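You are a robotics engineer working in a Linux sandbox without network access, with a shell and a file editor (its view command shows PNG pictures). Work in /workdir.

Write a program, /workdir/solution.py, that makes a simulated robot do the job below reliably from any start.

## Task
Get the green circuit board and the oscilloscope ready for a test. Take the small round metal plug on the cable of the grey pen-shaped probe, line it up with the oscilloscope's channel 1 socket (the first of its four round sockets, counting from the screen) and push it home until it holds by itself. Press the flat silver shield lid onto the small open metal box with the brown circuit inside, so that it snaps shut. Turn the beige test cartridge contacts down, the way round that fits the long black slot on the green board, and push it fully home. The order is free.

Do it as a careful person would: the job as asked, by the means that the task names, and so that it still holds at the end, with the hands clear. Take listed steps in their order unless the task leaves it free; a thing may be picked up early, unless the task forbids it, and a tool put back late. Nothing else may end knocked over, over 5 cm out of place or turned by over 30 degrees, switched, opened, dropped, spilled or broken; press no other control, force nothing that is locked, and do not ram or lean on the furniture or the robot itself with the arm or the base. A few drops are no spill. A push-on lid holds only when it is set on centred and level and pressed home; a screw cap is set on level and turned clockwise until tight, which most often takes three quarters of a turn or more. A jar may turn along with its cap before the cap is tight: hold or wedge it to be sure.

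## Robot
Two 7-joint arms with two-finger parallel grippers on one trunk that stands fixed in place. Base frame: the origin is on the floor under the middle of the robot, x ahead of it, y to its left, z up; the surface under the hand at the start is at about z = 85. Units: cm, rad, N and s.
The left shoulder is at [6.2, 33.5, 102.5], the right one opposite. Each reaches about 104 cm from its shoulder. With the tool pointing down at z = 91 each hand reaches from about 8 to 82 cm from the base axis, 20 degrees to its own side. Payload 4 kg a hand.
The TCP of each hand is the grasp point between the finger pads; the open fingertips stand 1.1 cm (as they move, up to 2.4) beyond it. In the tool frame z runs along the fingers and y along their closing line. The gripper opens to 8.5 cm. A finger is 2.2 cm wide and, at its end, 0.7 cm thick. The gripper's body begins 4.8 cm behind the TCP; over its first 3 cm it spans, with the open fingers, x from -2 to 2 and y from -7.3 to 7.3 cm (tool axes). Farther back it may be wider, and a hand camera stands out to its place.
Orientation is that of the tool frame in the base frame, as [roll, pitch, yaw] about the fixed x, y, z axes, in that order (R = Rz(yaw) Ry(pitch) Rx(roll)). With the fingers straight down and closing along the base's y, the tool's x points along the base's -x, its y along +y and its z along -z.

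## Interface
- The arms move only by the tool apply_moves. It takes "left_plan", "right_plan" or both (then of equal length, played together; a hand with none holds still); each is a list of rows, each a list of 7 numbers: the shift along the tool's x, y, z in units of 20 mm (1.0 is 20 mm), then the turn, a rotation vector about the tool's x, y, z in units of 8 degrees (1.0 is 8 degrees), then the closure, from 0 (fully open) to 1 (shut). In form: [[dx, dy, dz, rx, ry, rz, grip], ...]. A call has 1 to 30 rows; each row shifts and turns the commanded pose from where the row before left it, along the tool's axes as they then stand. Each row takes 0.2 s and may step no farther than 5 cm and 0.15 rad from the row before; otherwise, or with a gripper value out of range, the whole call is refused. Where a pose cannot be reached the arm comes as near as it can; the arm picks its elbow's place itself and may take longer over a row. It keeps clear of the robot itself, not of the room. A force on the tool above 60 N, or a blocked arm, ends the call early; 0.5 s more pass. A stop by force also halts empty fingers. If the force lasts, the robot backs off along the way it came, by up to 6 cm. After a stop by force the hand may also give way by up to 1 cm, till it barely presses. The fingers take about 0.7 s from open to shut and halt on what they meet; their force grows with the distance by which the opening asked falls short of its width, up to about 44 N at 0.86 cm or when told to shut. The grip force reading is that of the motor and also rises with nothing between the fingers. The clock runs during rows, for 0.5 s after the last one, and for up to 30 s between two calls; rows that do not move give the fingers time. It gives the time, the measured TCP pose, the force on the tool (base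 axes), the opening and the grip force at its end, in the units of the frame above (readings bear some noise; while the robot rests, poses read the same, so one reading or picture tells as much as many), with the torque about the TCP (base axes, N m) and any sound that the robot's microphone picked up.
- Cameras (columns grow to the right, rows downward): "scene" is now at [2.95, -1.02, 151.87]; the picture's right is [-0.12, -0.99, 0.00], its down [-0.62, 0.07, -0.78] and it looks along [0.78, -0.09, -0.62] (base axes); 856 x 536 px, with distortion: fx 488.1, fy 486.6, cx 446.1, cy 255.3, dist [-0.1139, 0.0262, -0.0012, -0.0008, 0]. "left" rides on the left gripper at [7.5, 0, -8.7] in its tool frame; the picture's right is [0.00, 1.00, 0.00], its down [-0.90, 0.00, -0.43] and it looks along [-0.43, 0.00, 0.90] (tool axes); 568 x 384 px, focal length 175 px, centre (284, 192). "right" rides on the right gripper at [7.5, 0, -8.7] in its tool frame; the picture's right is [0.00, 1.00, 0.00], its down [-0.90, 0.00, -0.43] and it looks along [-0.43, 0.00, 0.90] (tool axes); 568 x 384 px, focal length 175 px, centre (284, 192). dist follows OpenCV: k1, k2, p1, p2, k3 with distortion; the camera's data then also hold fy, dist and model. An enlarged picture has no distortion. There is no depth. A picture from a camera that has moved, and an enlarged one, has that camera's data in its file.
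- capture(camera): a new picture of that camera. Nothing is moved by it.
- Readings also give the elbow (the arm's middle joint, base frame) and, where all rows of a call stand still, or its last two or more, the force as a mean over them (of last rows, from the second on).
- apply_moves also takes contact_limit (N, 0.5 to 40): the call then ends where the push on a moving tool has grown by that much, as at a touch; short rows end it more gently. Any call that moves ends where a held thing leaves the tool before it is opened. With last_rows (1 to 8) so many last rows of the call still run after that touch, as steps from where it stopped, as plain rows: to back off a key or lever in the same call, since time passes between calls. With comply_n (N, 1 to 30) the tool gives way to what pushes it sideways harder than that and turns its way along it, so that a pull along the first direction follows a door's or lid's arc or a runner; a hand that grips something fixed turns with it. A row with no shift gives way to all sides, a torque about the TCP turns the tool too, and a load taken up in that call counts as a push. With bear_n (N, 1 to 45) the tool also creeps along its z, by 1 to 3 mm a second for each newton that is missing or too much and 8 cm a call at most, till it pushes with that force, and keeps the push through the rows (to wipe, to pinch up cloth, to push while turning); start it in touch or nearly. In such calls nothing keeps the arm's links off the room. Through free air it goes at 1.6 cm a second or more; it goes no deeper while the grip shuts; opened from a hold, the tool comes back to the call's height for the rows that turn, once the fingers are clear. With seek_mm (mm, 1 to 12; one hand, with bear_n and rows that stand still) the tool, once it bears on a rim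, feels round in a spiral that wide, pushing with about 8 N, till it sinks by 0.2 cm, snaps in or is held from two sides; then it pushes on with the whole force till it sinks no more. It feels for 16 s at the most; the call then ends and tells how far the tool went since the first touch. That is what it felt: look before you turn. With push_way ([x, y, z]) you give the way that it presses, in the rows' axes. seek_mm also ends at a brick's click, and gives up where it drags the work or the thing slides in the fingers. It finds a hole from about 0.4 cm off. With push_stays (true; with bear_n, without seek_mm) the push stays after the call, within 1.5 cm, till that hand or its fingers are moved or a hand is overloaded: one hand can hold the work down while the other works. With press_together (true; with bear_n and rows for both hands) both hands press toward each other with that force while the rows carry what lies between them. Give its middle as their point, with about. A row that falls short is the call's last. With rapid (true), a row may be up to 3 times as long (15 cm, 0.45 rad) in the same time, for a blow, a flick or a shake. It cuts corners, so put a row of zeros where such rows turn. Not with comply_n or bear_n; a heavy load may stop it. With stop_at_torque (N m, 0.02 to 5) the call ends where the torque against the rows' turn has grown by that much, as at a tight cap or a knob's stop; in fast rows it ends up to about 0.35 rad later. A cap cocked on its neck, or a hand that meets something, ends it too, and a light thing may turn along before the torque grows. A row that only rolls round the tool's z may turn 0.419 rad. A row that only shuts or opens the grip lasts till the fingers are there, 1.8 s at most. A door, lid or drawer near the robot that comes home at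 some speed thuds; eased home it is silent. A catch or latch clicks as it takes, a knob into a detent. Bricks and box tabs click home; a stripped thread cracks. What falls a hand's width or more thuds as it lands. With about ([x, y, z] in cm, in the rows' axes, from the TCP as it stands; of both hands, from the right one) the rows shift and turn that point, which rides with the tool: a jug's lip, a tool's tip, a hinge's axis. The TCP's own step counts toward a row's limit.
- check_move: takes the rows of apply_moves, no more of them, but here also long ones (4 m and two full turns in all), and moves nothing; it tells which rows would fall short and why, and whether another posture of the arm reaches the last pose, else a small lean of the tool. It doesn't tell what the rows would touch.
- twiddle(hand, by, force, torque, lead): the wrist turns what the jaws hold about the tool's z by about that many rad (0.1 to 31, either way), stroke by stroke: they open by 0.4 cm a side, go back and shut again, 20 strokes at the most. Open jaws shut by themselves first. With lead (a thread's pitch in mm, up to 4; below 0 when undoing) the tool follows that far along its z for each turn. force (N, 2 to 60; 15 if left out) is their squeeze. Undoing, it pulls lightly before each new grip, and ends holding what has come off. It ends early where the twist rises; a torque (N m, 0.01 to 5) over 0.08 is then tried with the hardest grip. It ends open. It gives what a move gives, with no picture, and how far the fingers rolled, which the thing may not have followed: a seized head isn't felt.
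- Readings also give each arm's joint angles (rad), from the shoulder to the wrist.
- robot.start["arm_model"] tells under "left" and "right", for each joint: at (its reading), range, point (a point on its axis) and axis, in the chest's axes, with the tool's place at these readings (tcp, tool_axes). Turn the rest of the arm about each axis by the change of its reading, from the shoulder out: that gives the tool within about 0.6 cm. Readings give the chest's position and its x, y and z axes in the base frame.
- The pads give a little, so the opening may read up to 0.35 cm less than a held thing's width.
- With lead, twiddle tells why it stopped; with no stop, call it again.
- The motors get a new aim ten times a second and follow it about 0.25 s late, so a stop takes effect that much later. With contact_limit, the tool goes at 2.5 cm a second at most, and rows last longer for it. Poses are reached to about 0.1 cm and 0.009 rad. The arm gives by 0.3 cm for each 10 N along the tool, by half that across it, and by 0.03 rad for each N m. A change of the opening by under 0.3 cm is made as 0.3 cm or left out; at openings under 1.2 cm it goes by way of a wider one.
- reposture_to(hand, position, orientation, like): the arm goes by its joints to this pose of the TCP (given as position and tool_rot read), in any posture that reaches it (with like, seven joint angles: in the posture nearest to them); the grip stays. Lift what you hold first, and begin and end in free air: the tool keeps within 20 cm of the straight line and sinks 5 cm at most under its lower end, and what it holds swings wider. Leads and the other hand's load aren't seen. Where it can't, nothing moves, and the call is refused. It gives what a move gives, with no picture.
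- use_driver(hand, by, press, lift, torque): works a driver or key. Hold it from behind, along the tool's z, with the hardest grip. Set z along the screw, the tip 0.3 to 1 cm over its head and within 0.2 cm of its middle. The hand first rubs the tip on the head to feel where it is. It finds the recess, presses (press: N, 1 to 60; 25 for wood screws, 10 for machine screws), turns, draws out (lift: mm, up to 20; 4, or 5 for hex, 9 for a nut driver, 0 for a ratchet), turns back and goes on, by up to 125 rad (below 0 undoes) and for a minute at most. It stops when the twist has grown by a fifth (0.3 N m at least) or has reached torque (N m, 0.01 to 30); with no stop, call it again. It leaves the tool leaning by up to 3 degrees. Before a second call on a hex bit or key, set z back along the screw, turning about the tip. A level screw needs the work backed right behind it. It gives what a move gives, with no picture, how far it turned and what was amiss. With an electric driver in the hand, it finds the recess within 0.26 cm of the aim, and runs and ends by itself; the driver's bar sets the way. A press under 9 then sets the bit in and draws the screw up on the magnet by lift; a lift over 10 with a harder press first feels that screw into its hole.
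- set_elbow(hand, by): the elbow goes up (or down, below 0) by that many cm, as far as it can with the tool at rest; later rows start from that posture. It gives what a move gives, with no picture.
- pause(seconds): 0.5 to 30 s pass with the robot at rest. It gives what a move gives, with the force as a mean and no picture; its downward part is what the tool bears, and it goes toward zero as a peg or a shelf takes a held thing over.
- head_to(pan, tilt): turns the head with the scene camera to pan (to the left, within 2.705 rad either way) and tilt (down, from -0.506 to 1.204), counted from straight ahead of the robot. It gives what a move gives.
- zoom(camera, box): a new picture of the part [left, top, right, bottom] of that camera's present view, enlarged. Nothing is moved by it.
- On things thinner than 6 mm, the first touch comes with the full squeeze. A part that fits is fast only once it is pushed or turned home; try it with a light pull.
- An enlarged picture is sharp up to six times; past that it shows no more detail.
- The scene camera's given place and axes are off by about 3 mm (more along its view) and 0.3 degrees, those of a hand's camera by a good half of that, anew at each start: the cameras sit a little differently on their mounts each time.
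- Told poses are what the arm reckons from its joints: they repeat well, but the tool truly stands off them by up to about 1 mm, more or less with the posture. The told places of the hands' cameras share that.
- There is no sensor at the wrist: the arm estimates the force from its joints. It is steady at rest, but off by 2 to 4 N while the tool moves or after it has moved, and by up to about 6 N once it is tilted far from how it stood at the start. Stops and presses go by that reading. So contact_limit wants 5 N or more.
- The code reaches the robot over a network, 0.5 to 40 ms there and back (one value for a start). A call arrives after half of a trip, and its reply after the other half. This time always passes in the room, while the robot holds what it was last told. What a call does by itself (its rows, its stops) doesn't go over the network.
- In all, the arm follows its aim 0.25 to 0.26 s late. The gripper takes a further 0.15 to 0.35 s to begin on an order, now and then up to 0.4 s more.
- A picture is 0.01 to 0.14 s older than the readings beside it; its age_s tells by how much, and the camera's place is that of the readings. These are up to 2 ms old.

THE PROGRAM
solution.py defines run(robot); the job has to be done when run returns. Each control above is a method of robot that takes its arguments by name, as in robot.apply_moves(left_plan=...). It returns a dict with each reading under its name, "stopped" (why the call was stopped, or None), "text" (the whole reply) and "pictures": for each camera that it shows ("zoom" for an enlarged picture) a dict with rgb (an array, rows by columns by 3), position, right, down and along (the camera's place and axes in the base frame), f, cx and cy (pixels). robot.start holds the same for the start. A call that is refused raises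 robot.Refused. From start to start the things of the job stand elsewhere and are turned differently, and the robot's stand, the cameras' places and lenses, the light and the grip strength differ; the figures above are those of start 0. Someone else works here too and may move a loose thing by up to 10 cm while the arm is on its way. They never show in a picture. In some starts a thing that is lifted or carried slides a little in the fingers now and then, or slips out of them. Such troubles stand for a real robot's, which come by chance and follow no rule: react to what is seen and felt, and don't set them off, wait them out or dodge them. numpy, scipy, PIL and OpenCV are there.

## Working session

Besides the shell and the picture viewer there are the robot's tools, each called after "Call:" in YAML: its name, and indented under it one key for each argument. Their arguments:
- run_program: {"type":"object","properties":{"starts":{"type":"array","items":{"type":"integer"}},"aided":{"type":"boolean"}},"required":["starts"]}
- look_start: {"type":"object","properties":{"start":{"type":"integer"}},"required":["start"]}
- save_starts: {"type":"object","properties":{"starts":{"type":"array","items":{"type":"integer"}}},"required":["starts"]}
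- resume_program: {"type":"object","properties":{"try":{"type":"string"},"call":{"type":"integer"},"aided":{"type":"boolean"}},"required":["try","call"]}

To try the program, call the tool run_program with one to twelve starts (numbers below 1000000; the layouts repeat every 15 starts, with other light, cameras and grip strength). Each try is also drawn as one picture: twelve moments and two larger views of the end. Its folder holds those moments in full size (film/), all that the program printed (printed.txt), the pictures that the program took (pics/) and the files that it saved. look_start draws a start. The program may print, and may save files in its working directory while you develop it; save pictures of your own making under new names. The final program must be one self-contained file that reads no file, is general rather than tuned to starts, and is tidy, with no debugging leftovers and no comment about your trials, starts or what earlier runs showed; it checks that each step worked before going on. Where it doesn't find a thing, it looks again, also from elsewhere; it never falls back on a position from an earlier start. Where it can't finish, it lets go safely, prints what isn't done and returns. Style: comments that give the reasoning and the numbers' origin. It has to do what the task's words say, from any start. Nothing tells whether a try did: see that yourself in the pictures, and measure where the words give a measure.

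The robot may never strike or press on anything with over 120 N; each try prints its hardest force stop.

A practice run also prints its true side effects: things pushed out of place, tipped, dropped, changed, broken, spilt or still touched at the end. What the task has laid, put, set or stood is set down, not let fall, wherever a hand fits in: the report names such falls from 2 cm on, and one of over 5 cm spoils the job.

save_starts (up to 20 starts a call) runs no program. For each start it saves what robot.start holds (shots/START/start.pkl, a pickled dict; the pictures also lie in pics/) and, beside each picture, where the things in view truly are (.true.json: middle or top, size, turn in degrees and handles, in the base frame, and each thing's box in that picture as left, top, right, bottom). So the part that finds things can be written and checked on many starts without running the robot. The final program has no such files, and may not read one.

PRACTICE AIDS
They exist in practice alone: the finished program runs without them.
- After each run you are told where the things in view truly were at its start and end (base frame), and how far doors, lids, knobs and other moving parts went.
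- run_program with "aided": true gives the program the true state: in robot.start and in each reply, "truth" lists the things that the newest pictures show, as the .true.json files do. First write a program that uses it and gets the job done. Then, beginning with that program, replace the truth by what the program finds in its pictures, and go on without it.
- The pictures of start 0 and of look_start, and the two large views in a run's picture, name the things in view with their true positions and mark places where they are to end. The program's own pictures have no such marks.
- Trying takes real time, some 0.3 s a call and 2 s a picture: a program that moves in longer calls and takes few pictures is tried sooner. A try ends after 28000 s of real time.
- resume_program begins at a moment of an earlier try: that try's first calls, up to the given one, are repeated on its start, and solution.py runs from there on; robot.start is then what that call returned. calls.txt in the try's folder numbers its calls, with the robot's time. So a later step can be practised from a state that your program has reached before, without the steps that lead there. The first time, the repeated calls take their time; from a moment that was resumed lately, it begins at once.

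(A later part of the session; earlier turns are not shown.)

```bash
cd /workdir && cp solution.py dev/final_v12.py && sed -n 1,420p solution.py
```

```text
"""Get the circuit board and the oscilloscope ready for a test.

1. The left hand presses the shield lid onto its box.
2. The left hand takes the cartridge and passes it to the right one, which pushes
   it into the board's slot, contacts down.
3. The right hand pushes the probe's plug into socket 1, while the left one holds
   the oscilloscope down.

The head's pictures tell by its colours roughly where a part lies. A hand's camera
then measures it by its edges. The same camera measures the part in the fingers, so
its errors cancel when the two are lined up.

A step is done when its catch is heard to snap and the part is seen to stay after
the fingers have left it. Otherwise the step is tried again from what is then seen.
"""

import contextlib
import itertools
import re

import cv2
import numpy as np
from numpy.linalg import inv, norm
from scipy.ndimage import gaussian_filter1d, map_coordinates
from scipy.optimize import least_squares
from scipy.spatial.transform import Rotation

# ---------------------------------------------------------------------------
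# Geometry. A pose is a 4 x 4 matrix; lengths are in cm, angles in degrees.
# ---------------------------------------------------------------------------

X, Y, Z = np.eye(3)


def shift(*by):
    """The pose that only shifts, by a vector or by its three numbers."""
    pose = np.eye(4)
    pose[:3, 3] = np.hstack(by)
    return pose


def turn(vector):
    """The pose that only turns, by a rotation vector."""
    pose = np.eye(4)
    pose[:3, :3] = cv2.Rodrigues(np.radians(np.asarray(vector, float)))[0]
    return pose


def axes(x, z):
    """The pose that has these x and z axes."""
    pose = np.eye(4)
    pose[:3, :3] = np.c_[x, np.cross(z, x), z]
    return pose


def place(pose):
    return pose[:3, 3].copy()


def carried(pose, points):
    """Where points lie that are given in the pose's own frame."""
    return np.asarray(points, float) @ pose[:3, :3].T + pose[:3, 3]


def turn_between(a, b):
    """The rotation vector from pose a to pose b, in the axes of a."""
    return np.degrees(Rotation.from_matrix(a[:3, :3].T @ b[:3, :3]).as_rotvec())


def heading(vector):
    return np.degrees(np.arctan2(vector[1], vector[0]))


def wrapped(angle):
    return (angle + 180) % 360 - 180


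def tilt(pose):
    """How far its z axis is off the vertical, whichever way up."""
    return np.degrees(np.arccos(min(abs(pose[2, 2]), 1)))


def face_up(pose):
    return pose if pose[2, 2] > 0 else pose @ turn(180 * X)


def levelled(pose):
    """The same pose without its tilt, and the same way up."""
    return shift(place(pose)) @ turn(heading(pose[:, 0]) * Z) @ inv(face_up(pose)) @ pose


def over(pose, x, y):
    """The same pose over another place of the bench."""
    return shift(x - pose[0, 3], y - pose[1, 3], 0) @ pose


def tool(yaw=0.0, lean=0.0):
    """Fingers down, the camera on the side `yaw`; then the fingers swing toward that side."""
    return turn(yaw * Z) @ axes(X, -Z) @ turn(lean * Y)


# ---------------------------------------------------------------------------
# Pictures
# ---------------------------------------------------------------------------

WOOD = np.array([182, 142, 93])   # red, green and blue of the bare bench in a well exposed picture with no cast


class View:
    """An undistorted picture with the pose of its camera (right, down, along), rid of that camera's `gains`."""

    def __init__(self, picture, gains=(1, 1, 1), pose=None):
        if pose is None:
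            pose = shift(picture["position"])
            pose[:3, :3] = np.c_[picture["right"], picture["down"], picture["along"]]
        self.pose = pose
        # All colours end at the same level, so that a burnt-out white stays white.
        self.rgb = np.minimum(picture["rgb"] / np.array(gains), 255 / max(gains)).astype(np.float32)
        # A fourth layer is high on bare metal, and low on mat, wood and board alike.
        self.layers = np.dstack([self.rgb, self.rgb.min(2) - 0.5 * self.rgb.max(2)])
        smooth = cv2.GaussianBlur(self.rgb, (0, 0), 0.7)   # against the grain
        self.hsv = cv2.cvtColor(smooth / 255, cv2.COLOR_RGB2HSV).clip(0, (360, 1, 1))
        self.f = picture["f"]
        self.centre = np.array([picture["cx"], picture["cy"]], float)

    def depth(self, points):
        return (points - self.pose[:3, 3]) @ self.pose[:3, 2]

    def pixels(self, points):
        """Array indices (column, row); the camera counts from the pixels' corners."""
        local = (points - self.pose[:3, 3]) @ self.pose[:3, :3]
        return self.centre - 0.5 + self.f * local[..., :2] / np.maximum(local[..., 2:], 0.1)

    def inset(self, pixels):
        """How many pixels inside the picture's border they lie; 0 outside it."""
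        return np.minimum(pixels, np.array(self.rgb.shape[1::-1]) - 1 - pixels).min(-1).clip(0)

    def blank(self, corners):
        """Give what a body with these corners hides no colour at all."""
        cv2.fillConvexPoly(self.hsv, cv2.convexHull(self.pixels(corners).astype(np.int32)), (0, 0, -1))


def colour_gains(view):
    """How brightly a camera shows red, green and blue in this light, judged by the bare front of the bench.

    A colour that is burnt out there is taken to be as bright as the brightest.
    """
    pixels = view.pixels(np.array(list(itertools.product(range(32, 45), range(-20, 21), [TABLE]))))
    columns, rows = pixels[view.inset(pixels) > 0].astype(int).T
    wood = np.median(view.rgb[rows, columns], axis=0)
    return np.where(wood < 250, wood / WOOD, max(wood / WOOD))


# ---------------------------------------------------------------------------
# The robot. Its figures are those of its description and of its arm model.
# ---------------------------------------------------------------------------

TABLE = 85.0                          # the bench top
OPEN = 8.53                           # what the open gripper reads
PAD_GIVE = 0.35                       # by how much the opening may differ from a held thing's width
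ROW_SHIFT, ROW_TURN = 2.0, 8.0        # the units of a row
ROWS_A_CALL = 30
MOST_ZOOM = 6
HAND_PICTURE = np.array([568, 384])
HAND_FOCAL = 175.0
HAND_CAMERA = shift(7.5, 0, -8.7) @ turn(-25.51 * Y) @ axes(Y, Z)   # in the tool's frame
WRIST = 30.95                         # from the TCP back to the wrist's joint
ARM = 73.4                            # from the shoulder to that joint, stretched


class Trouble(Exception):
    """A step did not go as it should."""


class BadGrip(Trouble):
    """The held part has to be laid down and taken anew."""


def fingertips(opening):
    """How far the tips stand beyond the TCP: on 5.7 cm links they swing from 1.15 (open) to 2.45."""
    return 1.15 + 5.26 * (np.sqrt(1 - (0.659 - (OPEN - opening) / 11.43) ** 2) - 0.752)


class Hand:
    """One arm. Rows count from the commanded pose, which `aim` keeps track of."""

    def __init__(self, rig, name, side):
        self.rig, self.name, self.side = rig, name, side
        self.shoulder = np.array([6.2, 33.5 * side, 102.5])
        self.camera = HAND_CAMERA
        self.aim = self.pose
        self.closure = 0.0
        self.load = None       # the part that it holds,
        self.grip = None       # that part's pose in the tool's frame,
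        self.slipped = False   # and whether the robot has felt it leave

    def reading(self, what):
        return self.rig.readings[f"{self.name}_{what}"]

    @property
    def pose(self):
        pose = shift(self.reading("position"))
        pose[:3, :3] = Rotation.from_euler("xyz", self.reading("tool_rot")).as_matrix()
        return pose

    @property
    def force(self):
        return np.array(self.reading("wrist_force"))

    @property
    def width(self):
        """How wide the load is between the pads."""
        return self.load.size[abs(self.grip[1, :3]).argmax()]

    @property
    def holds(self):
        """Whether the load is still between the pads, as far as the hand can feel."""
        return not self.slipped and abs(self.reading("opening") - self.width) <= PAD_GIVE

    def swing_and_yaw(self, pose):
        """Split an orientation into a swing from straight down and a yaw; also give the wrist's twist.

        The last joint is mid-range when the camera faces away from the shoulder
        and ends short of half a turn either way, so the twist counts from there.
        """
        axis = np.cross(-Z, pose[:3, 2])
        swing = axis / max(norm(axis), 1e-9) * np.degrees(np.arctan2(norm(axis), -pose[2, 2]))
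        outward = heading(place(pose) - self.shoulder)
        twist = wrapped(heading((turn(-swing) @ pose)[:3, 0]) - outward)
        return swing, outward + twist, twist

    def stretch(self, pose):
        return norm(carried(pose, -WRIST * Z) - self.shoulder)

    def strain(self, pose):
        """0 with the arm bent to 50 cm and the wrist mid-range, 1 just short of the end of either."""
        return max(abs(self.stretch(pose) - 50) / (ARM - 0.5 - 50), abs(self.swing_and_yaw(pose)[2]) / 175)

    def first_in_reach(self, choices, pose_for=np.asarray):
        """The first choice whose pose leaves the arm 7 % of its room, else the least strained."""
        return min(choices, key=lambda choice: max(self.strain(pose_for(choice)), 0.93))

    def rows_between(self, first, last, step):
        """Rows of up to `step` cm along a straight line, which never wind the wrist past its end."""
        start, end = (np.hstack([*self.swing_and_yaw(pose)[:2], place(pose)]) for pose in (first, last))

        def path(count):
            mixes = np.linspace(start, end, count + 1)
            return [shift(mix[4:]) @ turn(mix[:3]) @ tool(mix[3]) for mix in mixes]

        coarse = path(10)
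        angle = 10 * max(norm(turn_between(a, b)) for a, b in zip(coarse, coarse[1:]))
        # A row may turn 8.6 degrees, or 24 if it only rolls.
        most = 22 if np.delete(abs(end - start), 3).max() < 1e-9 else 7.5
        poses = path(int(max(norm(end[4:] - start[4:]) / step, angle / most)) + 1)
        return [[*place(inv(a) @ b) / ROW_SHIFT, *turn_between(a, b) / ROW_TURN, self.closure]
                for a, b in zip(poses, poses[1:])]

    def rest(self, count=1):
        """Rows that stand still."""
        return [[0, 0, 0, 0, 0, 0, self.closure]] * count

    def play(self, rows, **options):
        """Run the rows; tell why they were stopped, or None."""
        for first in range(0, len(rows), ROWS_A_CALL):
            plan = {f"{self.name}_plan": np.round(rows[first:first + ROWS_A_CALL], 6).tolist()}
            stopped = self.rig.call("apply_moves", **plan, **options)["stopped"]
            if stopped:
                self.aim = self.pose
                self.slipped |= "left the tool" in stopped
                return stopped
        return None

    def push_to(self, goal, step=0.2, via=(), **options):
        """Command a pose that the tool may not get to, as when it presses."""
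        poses = [self.aim, *via, goal]
        rows = [row for first, last in zip(poses, poses[1:]) for row in self.rows_between(first, last, step)]
        self.aim = goal
        return self.play(rows + self.rest(), **options)

    def move(self, goal, step=4.0, **options):
        """Move through free air.

        What is left between the aim and the tool is partly the joints' friction
        (about 1 mm) and partly an error in the tracked aim, so the aim takes over
        most of it, and all of a gap that friction cannot explain.
        """
        stopped = self.push_to(goal, step, **options)
        gap, twist = place(inv(self.aim) @ self.pose), turn_between(self.aim, self.pose)
        share = 0.6 if norm(gap) < 0.25 else 1.0
        self.aim = self.aim @ shift(share * gap) @ turn(share * twist)
        return stopped

    def open_to(self, opening):
        self.closure = float(np.clip(1 - opening / OPEN, 0, 1))
        self.play(self.rest())

    def look(self, points, margin):
        """An enlarged picture that holds some points, with `margin` cm round them."""
        pose = self.pose @ self.camera
        local = carried(inv(pose), points)
        scale = HAND_FOCAL / np.maximum(local[:, 2:], 1)
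        low, high = ((local[:, :2] - margin) * scale).min(0), ((local[:, :2] + margin) * scale).max(0)
        half = HAND_PICTURE / 2 * np.clip(max((high - low) / HAND_PICTURE), 1 / MOST_ZOOM, 1)
        centre = np.clip((HAND_PICTURE + low + high) / 2, half, HAND_PICTURE - half)
        return self.rig.zoom(self.name, centre, half, pose)

    def look_round(self, point, margin):
        """A picture in which to search round a point: without the fingers, which look like grey parts."""
        view, opening = self.look([point], margin), self.reading("opening")
        ends = ((1.2, opening / 2, opening / 2 + 0.9, fingertips(opening)), (2, opening / 2, 7.3, -4.8))
        for side in (1, -1):
            view.blank(carried(self.pose, [(x, side * y, z) for half, inner, outer, z in ends
                                           for x in (-half, half) for y in (inner, outer)]))
        return view

    def look_at(self, outline, pose, margin):
        """An enlarged picture of the edges that show on a part."""
        pieces = np.array(outline(place(inv(pose) @ self.pose @ self.camera)), float)
        return self.look(carried(pose, pieces[:, :3]), margin)


class Rig:
    """The robot with its latest readings."""

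    def __init__(self, robot):
        self.robot = robot
        self.readings = robot.start
        self.snapped = False   # a catch snaps as it takes, and pops as it lets go
        head = robot.start["pictures"]["scene"]
        self.head_place = np.array(head["position"])
        self.head_centre = np.array([head["cx"], head["cy"]])
        self.head_half = np.array(head["rgb"].shape[1::-1]) / 2
        self.head_focal = head["f"]
        self.gains = dict.fromkeys(("scene", "left", "right"), (1, 1, 1))
        self.left, self.right = Hand(self, "left", 1), Hand(self, "right", -1)

    def ask(self, control, **arguments):
        try:
            return getattr(self.robot, control)(**arguments)
        except self.robot.Refused as refusal:
            raise Trouble(f"a call was refused: {refusal}") from refusal

    def call(self, control, **arguments):
        """A control that moves something: keep its readings, and listen for the catches."""
        self.readings = self.ask(control, **arguments)
        for sounds in re.findall(r"heard:(.*)", self.readings["text"]):
            for sound in re.findall(r"snap|click|pop", sounds):
                self.snapped = sound != "pop"
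        return self.readings

    def zoom(self, camera, centre, half, pose=None):
        box = [int(round(value)) for value in (*(centre - half), *(centre + half))]
        return View(self.ask("zoom", camera=camera, box=box)["pictures"]["zoom"], self.gains[camera], pose)

    def look(self, pan, dip, span):
        """Turn the head; an enlarged picture that is `span` degrees high."""
        self.call("head_to", pan=float(np.radians(pan)), tilt=float(np.radians(dip)))
        half = self.head_half * self.head_focal * np.tan(np.radians(span / 2)) / self.head_half[1]
        return self.zoom("scene", self.head_centre, half)

    def balance(self):
        """Learn each camera's gains. The hands start over the front of the bench; the head has to look down at it."""
        views = {hand: View(self.robot.start["pictures"][hand]) for hand in ("left", "right")}
        views["scene"] = self.look(0, 54, 26)
        self.gains = {camera: colour_gains(view) for camera, view in views.items()}


# ---------------------------------------------------------------------------
# Measuring: a part's edges are fitted to a picture
# ---------------------------------------------------------------------------
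# An edge is a list of short pieces. A piece holds its middle (columns 0-2), half
# its run (3-5), the side on which its mix of the picture's layers is higher (6-8),
# that mix (9-12), and whether it is a thin line instead of a step (13).

RED, BLUE, PALE = np.eye(4)[[0, 2, 3]]
LIGHT, GREEN = np.array([1, 1, 1, 0]) / 3, np.array([-1, 1, 0, 0])
DARK, WARM = -LIGHT, RED - BLUE
ANY = np.zeros(4)   # whatever contrast there is, for edges with a changing background


def edge(start, end, higher, mix, thin=False, piece=0.4):
    """A straight edge, in pieces about `piece` cm long."""
    start, end = np.array(start, float), np.array(end, float)
    count = max(1, round(norm(end - start) / piece))
    half = (end - start) / count / 2
    return [[*(start + (2 * i + 1) * half), *half, *higher, *mix, thin] for i in range(count)]


def rectangle(centre, size, sign, mix, thin=False):
    """A level rectangle without the last 2 mm to its corners; sign 1 where the inside is higher."""
    pieces = []
    for out, along in ((X, Y), (-X, Y), (Y, X), (-Y, X)):
        middle = np.array(centre) + out * np.r_[size, 0] / 2
        run = along * (np.r_[size, 0] / 2 - 0.2)
        pieces += edge(middle - run, middle + run, -sign * out, mix, thin)
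    return pieces


def circle(centre, radius, sign, mix, thin=False, plane=(X, Y), angles=range(0, 360, 45)):
    """Short tangents to a circle; sign 1 where the inside is higher."""
    pieces = []
    for angle in np.radians(angles):
        out = np.cos(angle) * plane[0] + np.sin(angle) * plane[1]
        along = np.cos(angle) * plane[1] - np.sin(angle) * plane[0]
        pieces.append([*(centre + radius * out), *(0.15 * radius * along), *(-sign * out), *mix, thin])
    return pieces


def rod(eye, start, end, radius, mix, facing=(), taper=0.0, piece=0.4):
    """The two outlines of a round rod as seen from `eye`, or those that face every way of `facing`."""
    along = (end - start) / norm(end - start)
    toward = np.cross(np.cross(along, eye - start), along)
    cosine = min(radius / norm(toward), 1)
    toward /= norm(toward)
    pieces = []
    for side in (1, -1):
        out = cosine * toward + side * np.sqrt(1 - cosine ** 2) * np.cross(along, toward)
        if all(out @ way > 0 for way in facing):
            pieces += edge(start + radius * out, end + (radius - taper) * out, -out, mix, piece=piece)
```

```bash
cd /workdir && sed -n 420,950p solution.py
```

```text
            pieces += edge(start + radius * out, end + (radius - taper) * out, -out, mix, piece=piece)
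    return pieces


def block(eye, size, radius, lengths):
    """The outline of a block whose edges are rounded, so each is a quarter of a rod.

    `lengths` are those of the pieces along x, y and z.
    """
    core = np.array(size) / 2 - radius
    pieces = []
    for along, piece in zip((X, Y, Z), lengths):
        first, second = np.roll(along, 1), np.roll(along, 2)
        for facing in itertools.product((first, -first), (second, -second)):
            middle = sum(facing) * core
            pieces += rod(eye, middle - along * core, middle + along * core, radius, ANY, facing, piece=piece)
    return pieces


def trace(view, pose, pieces, reach):
    """Look across each piece, up to `reach` cm, for its edge.

    Gives which pieces have found one, and for those its normal and its place in the picture.
    """
    middles = carried(pose, pieces[:, :3])
    at = view.pixels(middles)
    run = view.pixels(carried(pose, pieces[:, :3] + pieces[:, 3:6])) - at
    higher = view.pixels(carried(pose, pieces[:, :3] + 0.01 * pieces[:, 6:9])) - at
    normal = run[:, ::-1] * [1, -1] / norm(run, axis=1, keepdims=True)
    normal *= np.sign((normal * higher).sum(1, keepdims=True))

    # The layers every half pixel across each piece, as a mean along it, with 5 pixels to spare for the filters.
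    reach = max(reach * view.f / view.depth(middles).mean(), 2.0)
    across = np.arange(-int(2 * reach) - 10, int(2 * reach) + 11) / 2
    grid = (at[:, None, None] + across[:, None, None] * normal[:, None, None]
            + np.linspace(-1, 1, 9)[:, None] * run[:, None, None])
    layers = np.stack([map_coordinates(view.layers[..., i], grid.T[::-1], order=1, mode="nearest").T.mean(2)
                       for i in range(4)], -1)

    # A step shows as a slope, a thin line as a crest.
    slope = 2 * gaussian_filter1d(layers, 2.0, axis=1, order=1)
    crest = -5 * gaussian_filter1d(layers, 2.5, axis=1, order=2)
    mix = pieces[:, None, 9:13]
    answer = (np.where(pieces[:, 13, None, None] > 0, crest, slope) * mix).sum(2)
    answer = np.where(mix.any(2), answer, norm(slope[..., :3], axis=2) / 1.7)

    # The strongest peak, nearer ones preferred; a parabola through it tells its place between the samples.
    peaks = (answer >= np.roll(answer, 1, 1)) & (answer > np.roll(answer, -1, 1)) & (abs(across) <= reach)
    best = np.where(peaks, answer * (1 - 0.6 * (across / reach) ** 2), -1).argmax(1).clip(1, len(across) - 2)
    rows = np.arange(len(pieces))
    before, top, after = (answer[rows, best + i] for i in (-1, 0, 1))
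    offset = across[best] + 0.25 * (before - after) / np.minimum(before - 2 * top + after, -1e-6)
    found = peaks[rows, best] & (top > 1.5) & (view.inset(at) > 5)   # 1.5 grey levels a pixel tops the grain
    return found, normal[found], (at + offset[:, None] * normal)[found]


def fit(view, outline, guess, slack, reach=0.3, frame=None):
    """The pose that lays a part's edges on the picture's, and the share of them that match to 0.3 mm.

    `outline` gives the edges that show from a place in the part's own frame.
    `slack` tells how far the guess may be off along and about each of its own
    axes, or those of `frame`. In five rounds the search narrows from `reach` to 0.4 mm.
    """
    frame = guess if frame is None else frame
    local = inv(frame) @ guess

    def moved(change):
        return frame @ shift(change[:3]) @ turn(change[3:]) @ local

    def misses(change, middles, normal, seen):
        points = carried(moved(change), middles)
        return ((view.pixels(points) - seen) * normal).sum(1) * view.depth(points) / view.f

    def costs(change, window, traced):
        # Wrong edges count ever less the farther off they are.
        errors = misses(change, *traced) / (window / 2.5)
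        return np.r_[errors / np.sqrt(1 + errors ** 2), 0.3 * change / slack]

    change = np.zeros(6)
    for window in np.geomspace(reach, 0.04, 5):
        pieces = np.array(outline(carried(inv(moved(change)), place(view.pose))), float)
        found, normal, seen = trace(view, moved(change), pieces, window)
        traced = pieces[found, :3], normal, seen
        change = least_squares(costs, change, args=(window, traced), x_scale=[1, 1, 1, 20, 20, 20], method="lm").x
    return moved(change), np.sum(abs(misses(change, *traced)) < 0.03) / len(pieces)


# The parts' edges as seen from `eye`. All sizes were measured from close pictures of the parts.

def finger_edges(eye):
    """The open pads against the wooden bench, in the tool's frame."""
    pieces = []
    for side in (Y, -Y):
        face = side * OPEN / 2
        pieces += edge(face + (-1.11, 0, -2.4), face + (-1.11, 0, 0.4), -X, RED)
        pieces += edge(face + (-0.6, 0, 1.14), face + (0.6, 0, 1.14), Z, RED, piece=0.2)
        for corner, out, mix in (((1.0, 0, 0.92), Z, WARM), ((-1.11, 0, -2.59), -Z, RED)):
            pieces += edge(face + corner + 0.05 * side, face + corner + 0.45 * side, out, mix, piece=0.1)
    return pieces


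def lid_edges(eye):
    """From the middle of the top face, x along the length; two holes tell its ends apart.

    Where the skirt shows, its two edges are easily mixed up, so that side is left out.
    """
    sides = [piece for piece in rectangle((0, 0, 0), LID.size[:2], 1, PALE)
             if (piece[:3] - eye) @ piece[6:9] < 0.15 * abs(eye[2])]
    return sides + circle((1.19, -1.8, 0), 0.2, -1, PALE) + circle((0, 1.8, 0), 0.2, -1, PALE)


def box_edges(eye):
    """From the middle of the bright rim, x toward the lime connector."""
    return rectangle((0, 0, 0), BOX.size[:2], 1, LIGHT, thin=True)


def rim_edges(eye):
    """What shows of the box past the lid held over it: the near side, and 5 mm of those next to it."""
    out = max((X, -X, Y, -Y), key=lambda way: way @ eye)
    pieces = [piece for piece in box_edges(eye) if piece[6:9] @ out < -0.5]
    for side in (np.cross(Z, out), np.cross(out, Z)):
        corner = (out + side) * BOX.size / 2
        pieces += edge(corner - 0.1 * out, corner - 0.5 * out, side, LIGHT, thin=True, piece=0.08)
    return pieces


def cartridge_edges(eye):
    """From the middle of the body, x away from the contacts, z out of the label."""
    if abs(eye[2]) < 3:
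        # Edge-on, only the two ends and the crease between them tell where it is: many pieces there.
        crease = np.array([2.815, 3.553 * np.sign(eye[1]), 0])
        return (block(eye, CARTRIDGE.size, 0.22, (0.6, 0.6, 0.1))
                + edge(crease - 0.4 * Z, crease + 0.4 * Z, X, ANY, piece=0.08))
    pieces = block(eye, CARTRIDGE.size, 0.22, (0.4, 0.4, 0.4))
    if eye[2] > 0:   # the dark window and the white label show
        pieces += rectangle((0.81, 0, 0.7), (1.38, 5.18), -1, LIGHT)
        pieces += rectangle((-1.5, 0, 0.7), (2.0, 6.0), 1, BLUE)
    return pieces


def slot_edges(eye):
    """From the middle of the mouth, y along it, x away from the board's gold edge.

    A chip's dot and end, a hole and two wires beside it tell how far off it is.
    """
    pieces = (circle((-2.165, 1.327, -1.06), 0.157, 1, LIGHT) + circle((1.817, 0, -1.47), 0.296, -1, LIGHT)
              + edge((-2.4, -2.515, -1.06), (-1.5, -2.51, -1.06), -Y, GREEN, piece=0.3)
              + edge((3.11, -0.3, -1.35), (3.1, 0.6, -1.35), X, LIGHT, thin=True, piece=0.3)
              + edge((3.555, 0.05, -1.35), (3.53, 0.95, -1.35), X, LIGHT, thin=True, piece=0.3))
    for side in (X, -X):
        pieces += edge(0.44 * side - 2.2 * Y, 0.44 * side + 2.2 * Y, side, GREEN)
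    for end in (Y, -Y):   # the ears with their brass eyelets, unless the housing hides them
        if 2.2 - eye @ end < 0.4 * eye[2]:
            rim = 2.99 * end - (1.53 if eye @ end > 3 else 0.65) * Z
            pieces += circle(2.678 * end - 0.65 * Z, 0.166, 1, RED, thin=True)
            pieces += edge(rim - 0.3 * X, rim + 0.3 * X, end, GREEN, piece=0.2)
    return pieces


def socket_edges(eye):
    """From the mouth of socket 1, x into the panel: the insulators, tubes and rings of all four."""
    pieces = []
    for mouth in np.arange(4)[:, None] * (0, -3.4, 0.046):
        pieces += circle(mouth, 0.23, 1, LIGHT, plane=(Y, Z))
        pieces += rod(eye, mouth + 0.1 * X, mouth + 0.9 * X, 0.483, ANY)
        pieces += circle(mouth + 1.55 * X, 0.854, 1, ANY, plane=(Y, Z), angles=range(0, 181, 20))
    return pieces


def plug_edges(eye):
    """From the middle of the dark body, x toward the metal barrel with its groove.

    The pads hide the body's sides. The taper of the cable's sleeve tells how far off the plug is.
    """
    return (rod(eye, 1.5 * X, 2.9 * X, 0.71, ANY)
            + circle(2.97 * X, 0.71, 1, ANY, plane=(Y, Z), angles=range(30, 151, 15))
            + circle(1.656 * X, 0.71, 1, DARK, thin=True, plane=(Y, Z), angles=range(45, 136, 15))
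            + edge((1.345, -0.6, 0.7), (1.345, 0.6, 0.7), X, LIGHT)
            + rod(eye, -1.7 * X, -2.5 * X, 0.348, DARK, taper=0.125, piece=0.2))


# ---------------------------------------------------------------------------
# Finding: a part's coloured patches are searched for in the bench's plane
# ---------------------------------------------------------------------------
# A patch is a level rectangle in the part's frame: a colour test, its middle, its size.

def colour(hue=(0, 360), saturation=(0, 1), value=(0, 1), wanted=True):
    """A test on an HSV picture."""
    def test(hsv):
        inside = (hsv[..., 0] - hue[0]) % 360 <= hue[1] - hue[0]
        for channel, (low, high) in ((1, saturation), (2, value)):
            inside &= (low <= hsv[..., channel]) & (hsv[..., channel] <= high)
        return (inside == wanted).astype(np.float32)
    return test


def border(size, test):
    """Four patches just outside a rectangle."""
    x, y = np.array(size) / 2 + 0.3
    return ([(test, (side * x, 0, 0), (0.5, size[1])) for side in (1, -1)]
            + [(test, (0, side * y, 0), (size[0], 0.5)) for side in (1, -1)])


def colour_map(views, test, cells, height, step):
    """How much of each cell of a level grid passes a colour test, blended from all pictures."""
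    points = np.dstack([cells, np.full(cells.shape[:2], height)])
    shown = weights = np.zeros(cells.shape[:2])
    for view in views:
        pixels = view.pixels(points).astype(np.float32)
        blur = 0.4 * step * view.f / (view.pose[2, 3] - height + 5)   # to about a cell
        mask = cv2.GaussianBlur(test(view.hsv), (0, 0), blur)
        weight = view.inset(pixels) ** 2   # pictures darken toward their borders
        shown = shown + weight * cv2.remap(mask, pixels, None, cv2.INTER_LINEAR)
        weights = weights + weight
    return (shown / np.maximum(weights, 1)).astype(np.float32)


def search(views, patches, height, centre, reach, step, yaws, passed=()):
    """The best pose of a part that lies level at some height, and its score.

    The score is the geometric mean of how much of each patch has its colour, so
    a thing has to show them all. Places within 3 cm of those `passed` are left out.
    """
    radius = int(max(norm(np.abs(at[:2]) + np.array(size) / 2) for _, at, size in patches) / step) + 1
    near = step * np.stack(np.mgrid[-radius:radius + 1, -radius:radius + 1], -1)
    counts = (np.array(reach) / step).astype(int) + radius
    cells = np.array(centre)[:2] + step * np.stack(np.mgrid[-counts[0]:counts[0] + 1, -counts[1]:counts[1] + 1], -1)
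    maps = [colour_map(views, test, cells, height + at[2], step) for test, at, _ in patches]
    cells = cells[radius:-radius, radius:-radius]
    allowed = np.all([norm(cells - spot[:2], axis=2) > 3 for spot in passed], axis=0)
    found = []
    for yaw in yaws:
        local = near @ turn(yaw * Z)[:2, :2]
        score = 0
        for shown, (_, at, size) in zip(maps, patches):
            patch = np.clip((np.array(size) / 2 - abs(local - at[:2])) / step + 0.5, 0, 1).prod(2)
            share = cv2.matchTemplate(shown, (patch / patch.sum()).astype(np.float32), cv2.TM_CCORR)
            score = score + np.log(np.maximum(share, 0.01)) / len(maps)
        score = np.exp(score) * allowed
        cell = np.unravel_index(score.argmax(), score.shape)
        found.append((shift(cells[cell], height) @ turn(yaw * Z), score[cell]))
    return max(found, key=lambda one: one[1])


def locate(views, part, centre, reach, fallen, passed=()):
    """Search in steps of 3 mm at every heading, then finely; None if nothing looks like the part.

    One that has fallen may lie on its face or on other things, which are up to
    2.2 cm high, and may look foreshortened, so it need not score as high.
    """
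    looks = [(0, part.least, part.patches), *(part.fallen_looks if fallen else ())]
    heights = part.height + np.array([0, 1.1, 2.2] if fallen else [0])
    found = []
    for (roll, least, patches), height in itertools.product(looks, heights):
        pose, _ = search(views, patches, height, centre, reach, 0.3, range(0, 360, 10), passed)
        yaws = heading(pose[:, 0]) + np.arange(-10, 11, 2)
        pose, score = search(views, patches, height, place(pose), (0.8, 0.8), 0.1, yaws)
        found.append((pose @ turn(roll * X), score - least))
    pose, surplus = max(found, key=lambda one: one[1])
    return pose if surplus >= (-0.12 if fallen else 0) else None


class Part:
    def __init__(self, name, edges, height, least, patches, size=None, fallen_looks=()):
        self.name, self.edges, self.patches = name, edges, patches
        self.height = height               # of its frame when it rests on the bench, or on the 2 mm mat there
        self.least = least                 # the lowest score that counts as found, well under its usual one
        self.size = size                   # along the axes of its frame
        self.fallen_looks = fallen_looks   # other ways in which it may lie: a roll, a lowest score, patches


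# The colours are those of the parts in pictures, with room for the light and the cameras' colour cast.
GREY = colour(saturation=(0, 0.32), value=(0.3, 1))
STEEL = colour(saturation=(0, 0.27), value=(0.2, 1))
NICKEL = colour(saturation=(0, 0.42), value=(0.2, 1))
SLATE = colour(saturation=(0, 0.28), value=(0, 0.45))
BLACK = colour(value=(0, 0.22))
COLOURED = colour(saturation=(0.27, 1))
WOOD_OR_MAT = colour((15, 215), (0.3, 1))
BROWN, NOT_BROWN = (colour((10, 45), (0.6, 1), (0, 0.6), wanted) for wanted in (True, False))
LACQUER, NOT_LACQUER = (colour((130, 180), (0.25, 1), (0.25, 1), wanted) for wanted in (True, False))
BEIGE, NOT_BEIGE = (colour((28, 70), (0.17, 0.47), (0.3, 1), wanted) for wanted in (True, False))
GOLD = colour((30, 80), (0.22, 0.7), (0.3, 1))
SCARLET = colour((-15, 12), (0.35, 1), (0.15, 1))
LIME = colour((55, 110), (0.35, 1), (0.15, 1))
CONTACTS = (colour((35, 170), (0.25, 1)), (-3.7, 0, 0.1), (1.1, 3.3))   # gold on green

LID = Part("lid", lid_edges, height=85.6, least=0.8, size=(7.36, 5.62, 0.4), patches=[
    *[(STEEL, (x, y, 0), (3.5, 2.65)) for x in (-1.8, 1.8) for y in (-1.38, 1.38)],
    *border((7.5, 5.7), COLOURED)])

BOX = Part("box", box_edges, height=87.39, least=0.62, size=(7.11, 5.37, 2.2), patches=[
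    (BROWN, (0, 0, 0), (7.0, 5.2)),              # the circuit
    (LIME, (2.57, 0.45, -0.5), (0.45, 3.0)),     # its connector
    (SCARLET, (-0.52, 1.78, -0.7), (0.7, 0.7)),  # its coil
    *border((7.2, 5.4), NOT_BROWN)])

CARTRIDGE = Part("cartridge", cartridge_edges, height=85.9, least=0.77, size=(5.8, 7.2, 1.4), patches=[
    (colour((20, 110), (0.08, 0.6), (0.25, 1)), (2.2, 0, 0.7), (1.3, 7.0)),   # so pale a hue varies widely
    (BLACK, (0.8, 0, 0.7), (1.4, 5.2)),          # the window
    (GREY, (-1.5, 0, 0.7), (2.0, 6.0)),          # the label
    CONTACTS],
    # Its plain back has to score higher, for pale wood looks much like it.
    fallen_looks=[(180, 0.9, [*[(BEIGE, (x, y, 0.7), (2.7, 3.4)) for x in (-1.4, 1.4) for y in (-1.75, 1.75)],
                              CONTACTS, *border((6.2, 7.6), NOT_BEIGE)])])

SLOT = Part("slot", slot_edges, height=87.17, least=0.68, patches=[
    (NOT_LACQUER, (0, 0, -0.3), (0.9, 5.8)),
    (colour(value=(0, 0.5)), (0, 0, 0), (0.9, 4.4)),
    (SLATE, (-2.1, 0, -1.05), (1.5, 5.0)),       # the chip beside it
    (GOLD, (-5.25, 0, -1.5), (1.1, 7.2)),        # the board's edge
    (LACQUER, (-3.8, 0, -1.5), (1.6, 5.0)),
    (LACQUER, (2.6, 0.5, -1.5), (2.0, 4.0))])

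SOCKET = Part("socket", socket_edges, height=88.25, least=0.33, patches=[
    (colour((12, 35), (0.35, 1), (0.2, 1)), (1.4, 0, 0.6), (0.5, 1.2)),   # the rings of sockets 1, 3 and 4
    (SCARLET, (1.4, -6.8, 0.7), (0.5, 1.2)),
    (colour((70, 130), (0.2, 1)), (1.4, -10.2, 0.7), (0.5, 1.2)),
    (colour(value=(0, 0.33)), (1.2, 4, 4.5), (1.0, 6.0)),                 # the screen, next to socket 1
    (GREY, (1.2, -5, 2.2), (0.8, 10.0))])                                 # the panel


def plug_patches(ground):
    return [(SLATE, (0, 0, 0.6), (2.7, 1.4)),
            (NICKEL, (2.2, 0, 0.5), (1.4, 1.3)),
            (colour(value=(0, 0.3)), (-2.0, 0, 0), (1.2, 0.5)),           # the cable's sleeve
            (ground, (3.6, 0, 0.5), (0.7, 1.4)),                          # free ground ahead and beside
            *[(ground, (1.5, side * 1.2, 0.6), (3.0, 0.4)) for side in (1, -1)],
            *[(ground, (-3.8, side * 0.55, -0.3), (1.6, 0.4)) for side in (1, -1)]]


# Red ground counts only after a fall, for pliers with red handles look much like a plug on it.
PLUG = Part("plug", plug_edges, height=85.73, least=0.88, size=(2.7, 1.48, 1.48),
            patches=plug_patches(WOOD_OR_MAT), fallen_looks=[(0, 0.82, plug_patches(COLOURED))])


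# ---------------------------------------------------------------------------
# The job
# ---------------------------------------------------------------------------

BENCH = (60, 0), (36, 75)   # the middle of the bench, and how far from it the arms can work
CLEAR = 104.0               # a height of the TCP that clears all things in mid bench
FIRM = 30.0                 # the most that a push fit takes, in N
TOUCH = 5.0                 # the lightest touch that tops the error of the arm's force estimate

# How far a guess may be off, along and about a part's axes or, if held, the tool's.
RESTING = (1, 1, 0.3, 0.2, 0.2, 10)        # on the bench it lies level
FALLEN = (1, 1, 1.5, 15, 15, 10)           # after a fall it may lean on something
HELD = (0.5, 0.02, 0.5, 0.06, 0.5, 0.06)   # in the fingers it can only slide in the pads' plane
MATCH = 0.62                               # a true fit matches a greater share of the edges than this

LID_SEAT = shift(0, 0, 0.45)   # the lid's top as it meets the box, from the rim
CARD_TIP = shift(-4.5, 0, 0)   # the end of the contacts, in the cartridge's frame
UPRIGHT = axes(Z, -X)          # the cartridge in the slot's frame; its label says "label to the gold edge"
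PLUG_TIP = shift(2.97, 0, 0)   # the end of the barrel, in the plug's frame


def squared(grip):
    """A part's pose in the tool as the jaws force it: centred, and flat against the pads."""
    normal = grip[:3, abs(grip[1, :3]).argmax()]
    rotation = turn(np.degrees(np.cross(normal, Y)) * np.sign(normal[1])) @ shift(-place(grip)) @ grip
    return shift(place(grip) * (1, 0, 1)) @ rotation


class Push:
    """A held part on its way along `way`: at `target` it meets the mouth, `home` cm farther it is home."""

    def __init__(self, hand, target, way, home):
        self.hand, self.target, self.way, self.home = hand, target, way, home
        self.unloaded = hand.force
        hand.rig.snapped = False

    @property
    def depth(self):
        return (place(self.hand.pose @ self.hand.grip) - place(self.target)) @ self.way

    @property
    def force(self):
        return (self.unloaded - self.hand.force) @ self.way

    def press(self, force):
        """Push on up to a force or a snap. The arm gives 1 cm for about 20 N, so a step adds 3 to 8 N."""
        for _ in range(12):
            missing = force - self.force
            if self.hand.rig.snapped or missing < 1.5 or self.depth > self.home + 0.6:
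                break
            if self.hand.push_to(shift(self.way * np.clip(missing / 20, 0.15, 0.4)) @ self.hand.aim):
                break

    def ease(self):
        """Take most of the push off, lest the hand lurch as it lets go.

        The force may read up to 6 N too high, so a little stays: it must not become a pull.
        """
        for _ in range(3):
            if self.force > 8:
                self.hand.push_to(shift(-self.way * self.force / 25) @ self.hand.aim, 0.4)

    def seek(self):
        """Feel round on the rim for the mouth, which takes a part only within about 1 mm."""
        self.ease()
        way = self.hand.pose[:3, :3].T @ self.way
        self.hand.play(self.hand.rest(2), bear_n=12, seek_mm=3, push_way=way.tolist())
        self.hand.aim = self.hand.pose

    def rock(self, tip, angle):
        """Tip the part about its front end, the one way in which the pads do not square it."""
        pivot = shift(carried(self.hand.grip, place(tip)))
        self.hand.push_to(self.hand.aim @ pivot @ turn(angle * Y) @ inv(pivot), 0.2)

    def finish(self):
        """Ease off; with no snap back out step by step, for the catch may still take."""
        self.ease()
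        for _ in range(8):
            if not self.hand.rig.snapped and self.depth > -1.2:
                self.hand.push_to(shift(-0.5 * self.way) @ self.hand.aim, 0.5)
        if not self.hand.rig.snapped:
            raise Trouble(f"the {self.hand.load.name} did not snap home")


class Job:
    def __init__(self, robot):
        self.rig = Rig(robot)
        self.left, self.right = self.hands = self.rig.left, self.rig.right
        self.places = {}   # the latest pose of each part that has been found
        self.fallen = {}   # where each part that got loose was last held
        self.tiles = []    # the head's latest pictures of the bench
        self.misses = 0    # how often the fingers have shut without the part

    # -- moving ------------------------------------------------------------

    @staticmethod
    def go(hand, goal, step=4.0, **options):
        """Move, and make sure that the hand has met nothing and got there."""
        stopped = hand.move(goal, step, **options)
        if stopped:
            raise Trouble(stopped)
        if norm(place(hand.pose) - place(goal)) > 0.7:
            raise Trouble(f"the {hand.name} hand cannot reach {place(goal).round()}")

    @staticmethod
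    def raised(hand, pose, height=CLEAR):
        """Drawn back along the fingers and up to a height, and in where the arm is too short."""
        way = Z - pose[:3, 2]
        pose = shift(way / way[2] * max(height - pose[2, 3], 0)) @ pose
        inward = (hand.shoulder - place(pose)) * (1, 1, 0)
        return shift(inward / norm(inward) * max(hand.stretch(pose) - ARM + 1.5, 0) * 1.3) @ pose

    def travel(self, hand, goal):
        """Go to a pose; if it is more than a hand's width off, over the top of the things between.

        A load goes no higher than it has to, so that a fall does it no harm.
        """
        angles = np.degrees(hand.reading("joint angles"))
        leans_back, wrung = angles[1] < 0, abs(angles[[2, 4]]).max() > 90
        if leans_back or (wrung and hand.load is None):
            self.unfold(hand)
        if norm(place(goal)[:2] - place(hand.aim)[:2]) > 14:
            height = CLEAR if hand.load is None else max(goal[2, 3], hand.aim[2, 3])
            for pose in (hand.aim, goal):
                if pose[2, 3] < height - 1:
                    self.go(hand, self.raised(hand, pose, height))
        self.go(hand, goal, 3.0)

    def park(self, hand):
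        """Out of the head's view and of the other hand's way.

        A load stays over the bench, high enough to pass over the standing cartridge.
        """
        goal = shift(28, 55 * hand.side, 115) @ tool(30 * hand.side, 10)
        if hand.load:
            high = shift(0, 0, max(98 - hand.aim[2, 3], 0)) @ hand.aim
            self.travel(hand, hand.first_in_reach([over(high, x, 36 * hand.side) for x in range(40, 61, 4)]))
        elif norm(place(hand.pose) - place(goal)) > 1:
            if hand.aim[2, 3] < CLEAR - 1:
                self.go(hand, self.raised(hand, hand.aim))
            hand.move(goal, 3.0)

    def unfold(self, hand):
        """Bring an arm that leans back or is wrung into a plain posture, by its joints.

        On a straight line it might turn over, and then meet a joint's end or drop its elbow.
        The joint angles are those of the arm model with the elbow up, straight ahead.
        """
        if hand.aim[2, 3] < CLEAR - 1:
            hand.move(self.raised(hand, hand.aim), 2.0)
        self.rig.call("reposture_to", hand=hand.name, position=[52, 33.5 * hand.side, 110],
                      orientation=[np.pi, 0, 0], like=[0, 0.35, 0, 1.25, 0, 1.54, 0])
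        hand.aim = hand.pose

    @staticmethod
    def lift_off(hand):
        """Rise straight up. After a lasting push the first move only takes the load off."""
        height = hand.pose[2, 3] + 2.5
        for _ in range(4):
            if hand.pose[2, 3] < height - 0.5:
                hand.aim = hand.pose
                hand.move(shift(0, 0, 2.5) @ hand.aim, 0.8)

    # -- looking -----------------------------------------------------------

    @staticmethod
    def calibrate(hand):
        """Find where the camera sits on its mount, up to 3 mm off, from how it sees its own fingers."""
        slack = (0.3, 0.3, 0.3, 0.01, 0.01, 0.01)
        best = MATCH
        for x, y in ((38, 35), (34, 25), (36, 45)):   # over the bare front of the bench, till the fit is good
            if best < 0.85:
                hand.move(shift(x, y * hand.side, 112) @ tool(0, 35))
                view = hand.look_at(finger_edges, hand.pose, 1.2)
                fingers, _ = fit(view, finger_edges, hand.pose, slack, 0.6)
                fingers, match = fit(view, finger_edges, fingers, slack, 0.3)
                if match > best:
                    best, hand.camera = match, inv(fingers) @ view.pose

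    def survey(self):
        """Picture the whole bench with the head, in six overlapping tiles of 40 by 26 degrees."""
        for hand in self.hands:
            self.park(hand)
        self.tiles = [self.rig.look(pan * sweep, dip, 26) for dip, sweep in ((38, 1), (54, -1)) for pan in (-34, 0, 34)]
        return self.tiles

    def fly_over(self):
        """Picture the bench from above, each empty hand its own half, in three rows from front to back."""
        views = []
        for hand in self.hands:
            if hand.load is None:
                for y, (x, lean) in itertools.product((12, 46), ((53, -10), (58, 20), (63, 45))):
                    self.travel(hand, shift(x, y * hand.side, 112) @ tool(0, lean))
                    views.append(hand.look([carried(hand.pose, (3, 0, 26))], 14))   # just past the fingertips
                self.park(hand)
```

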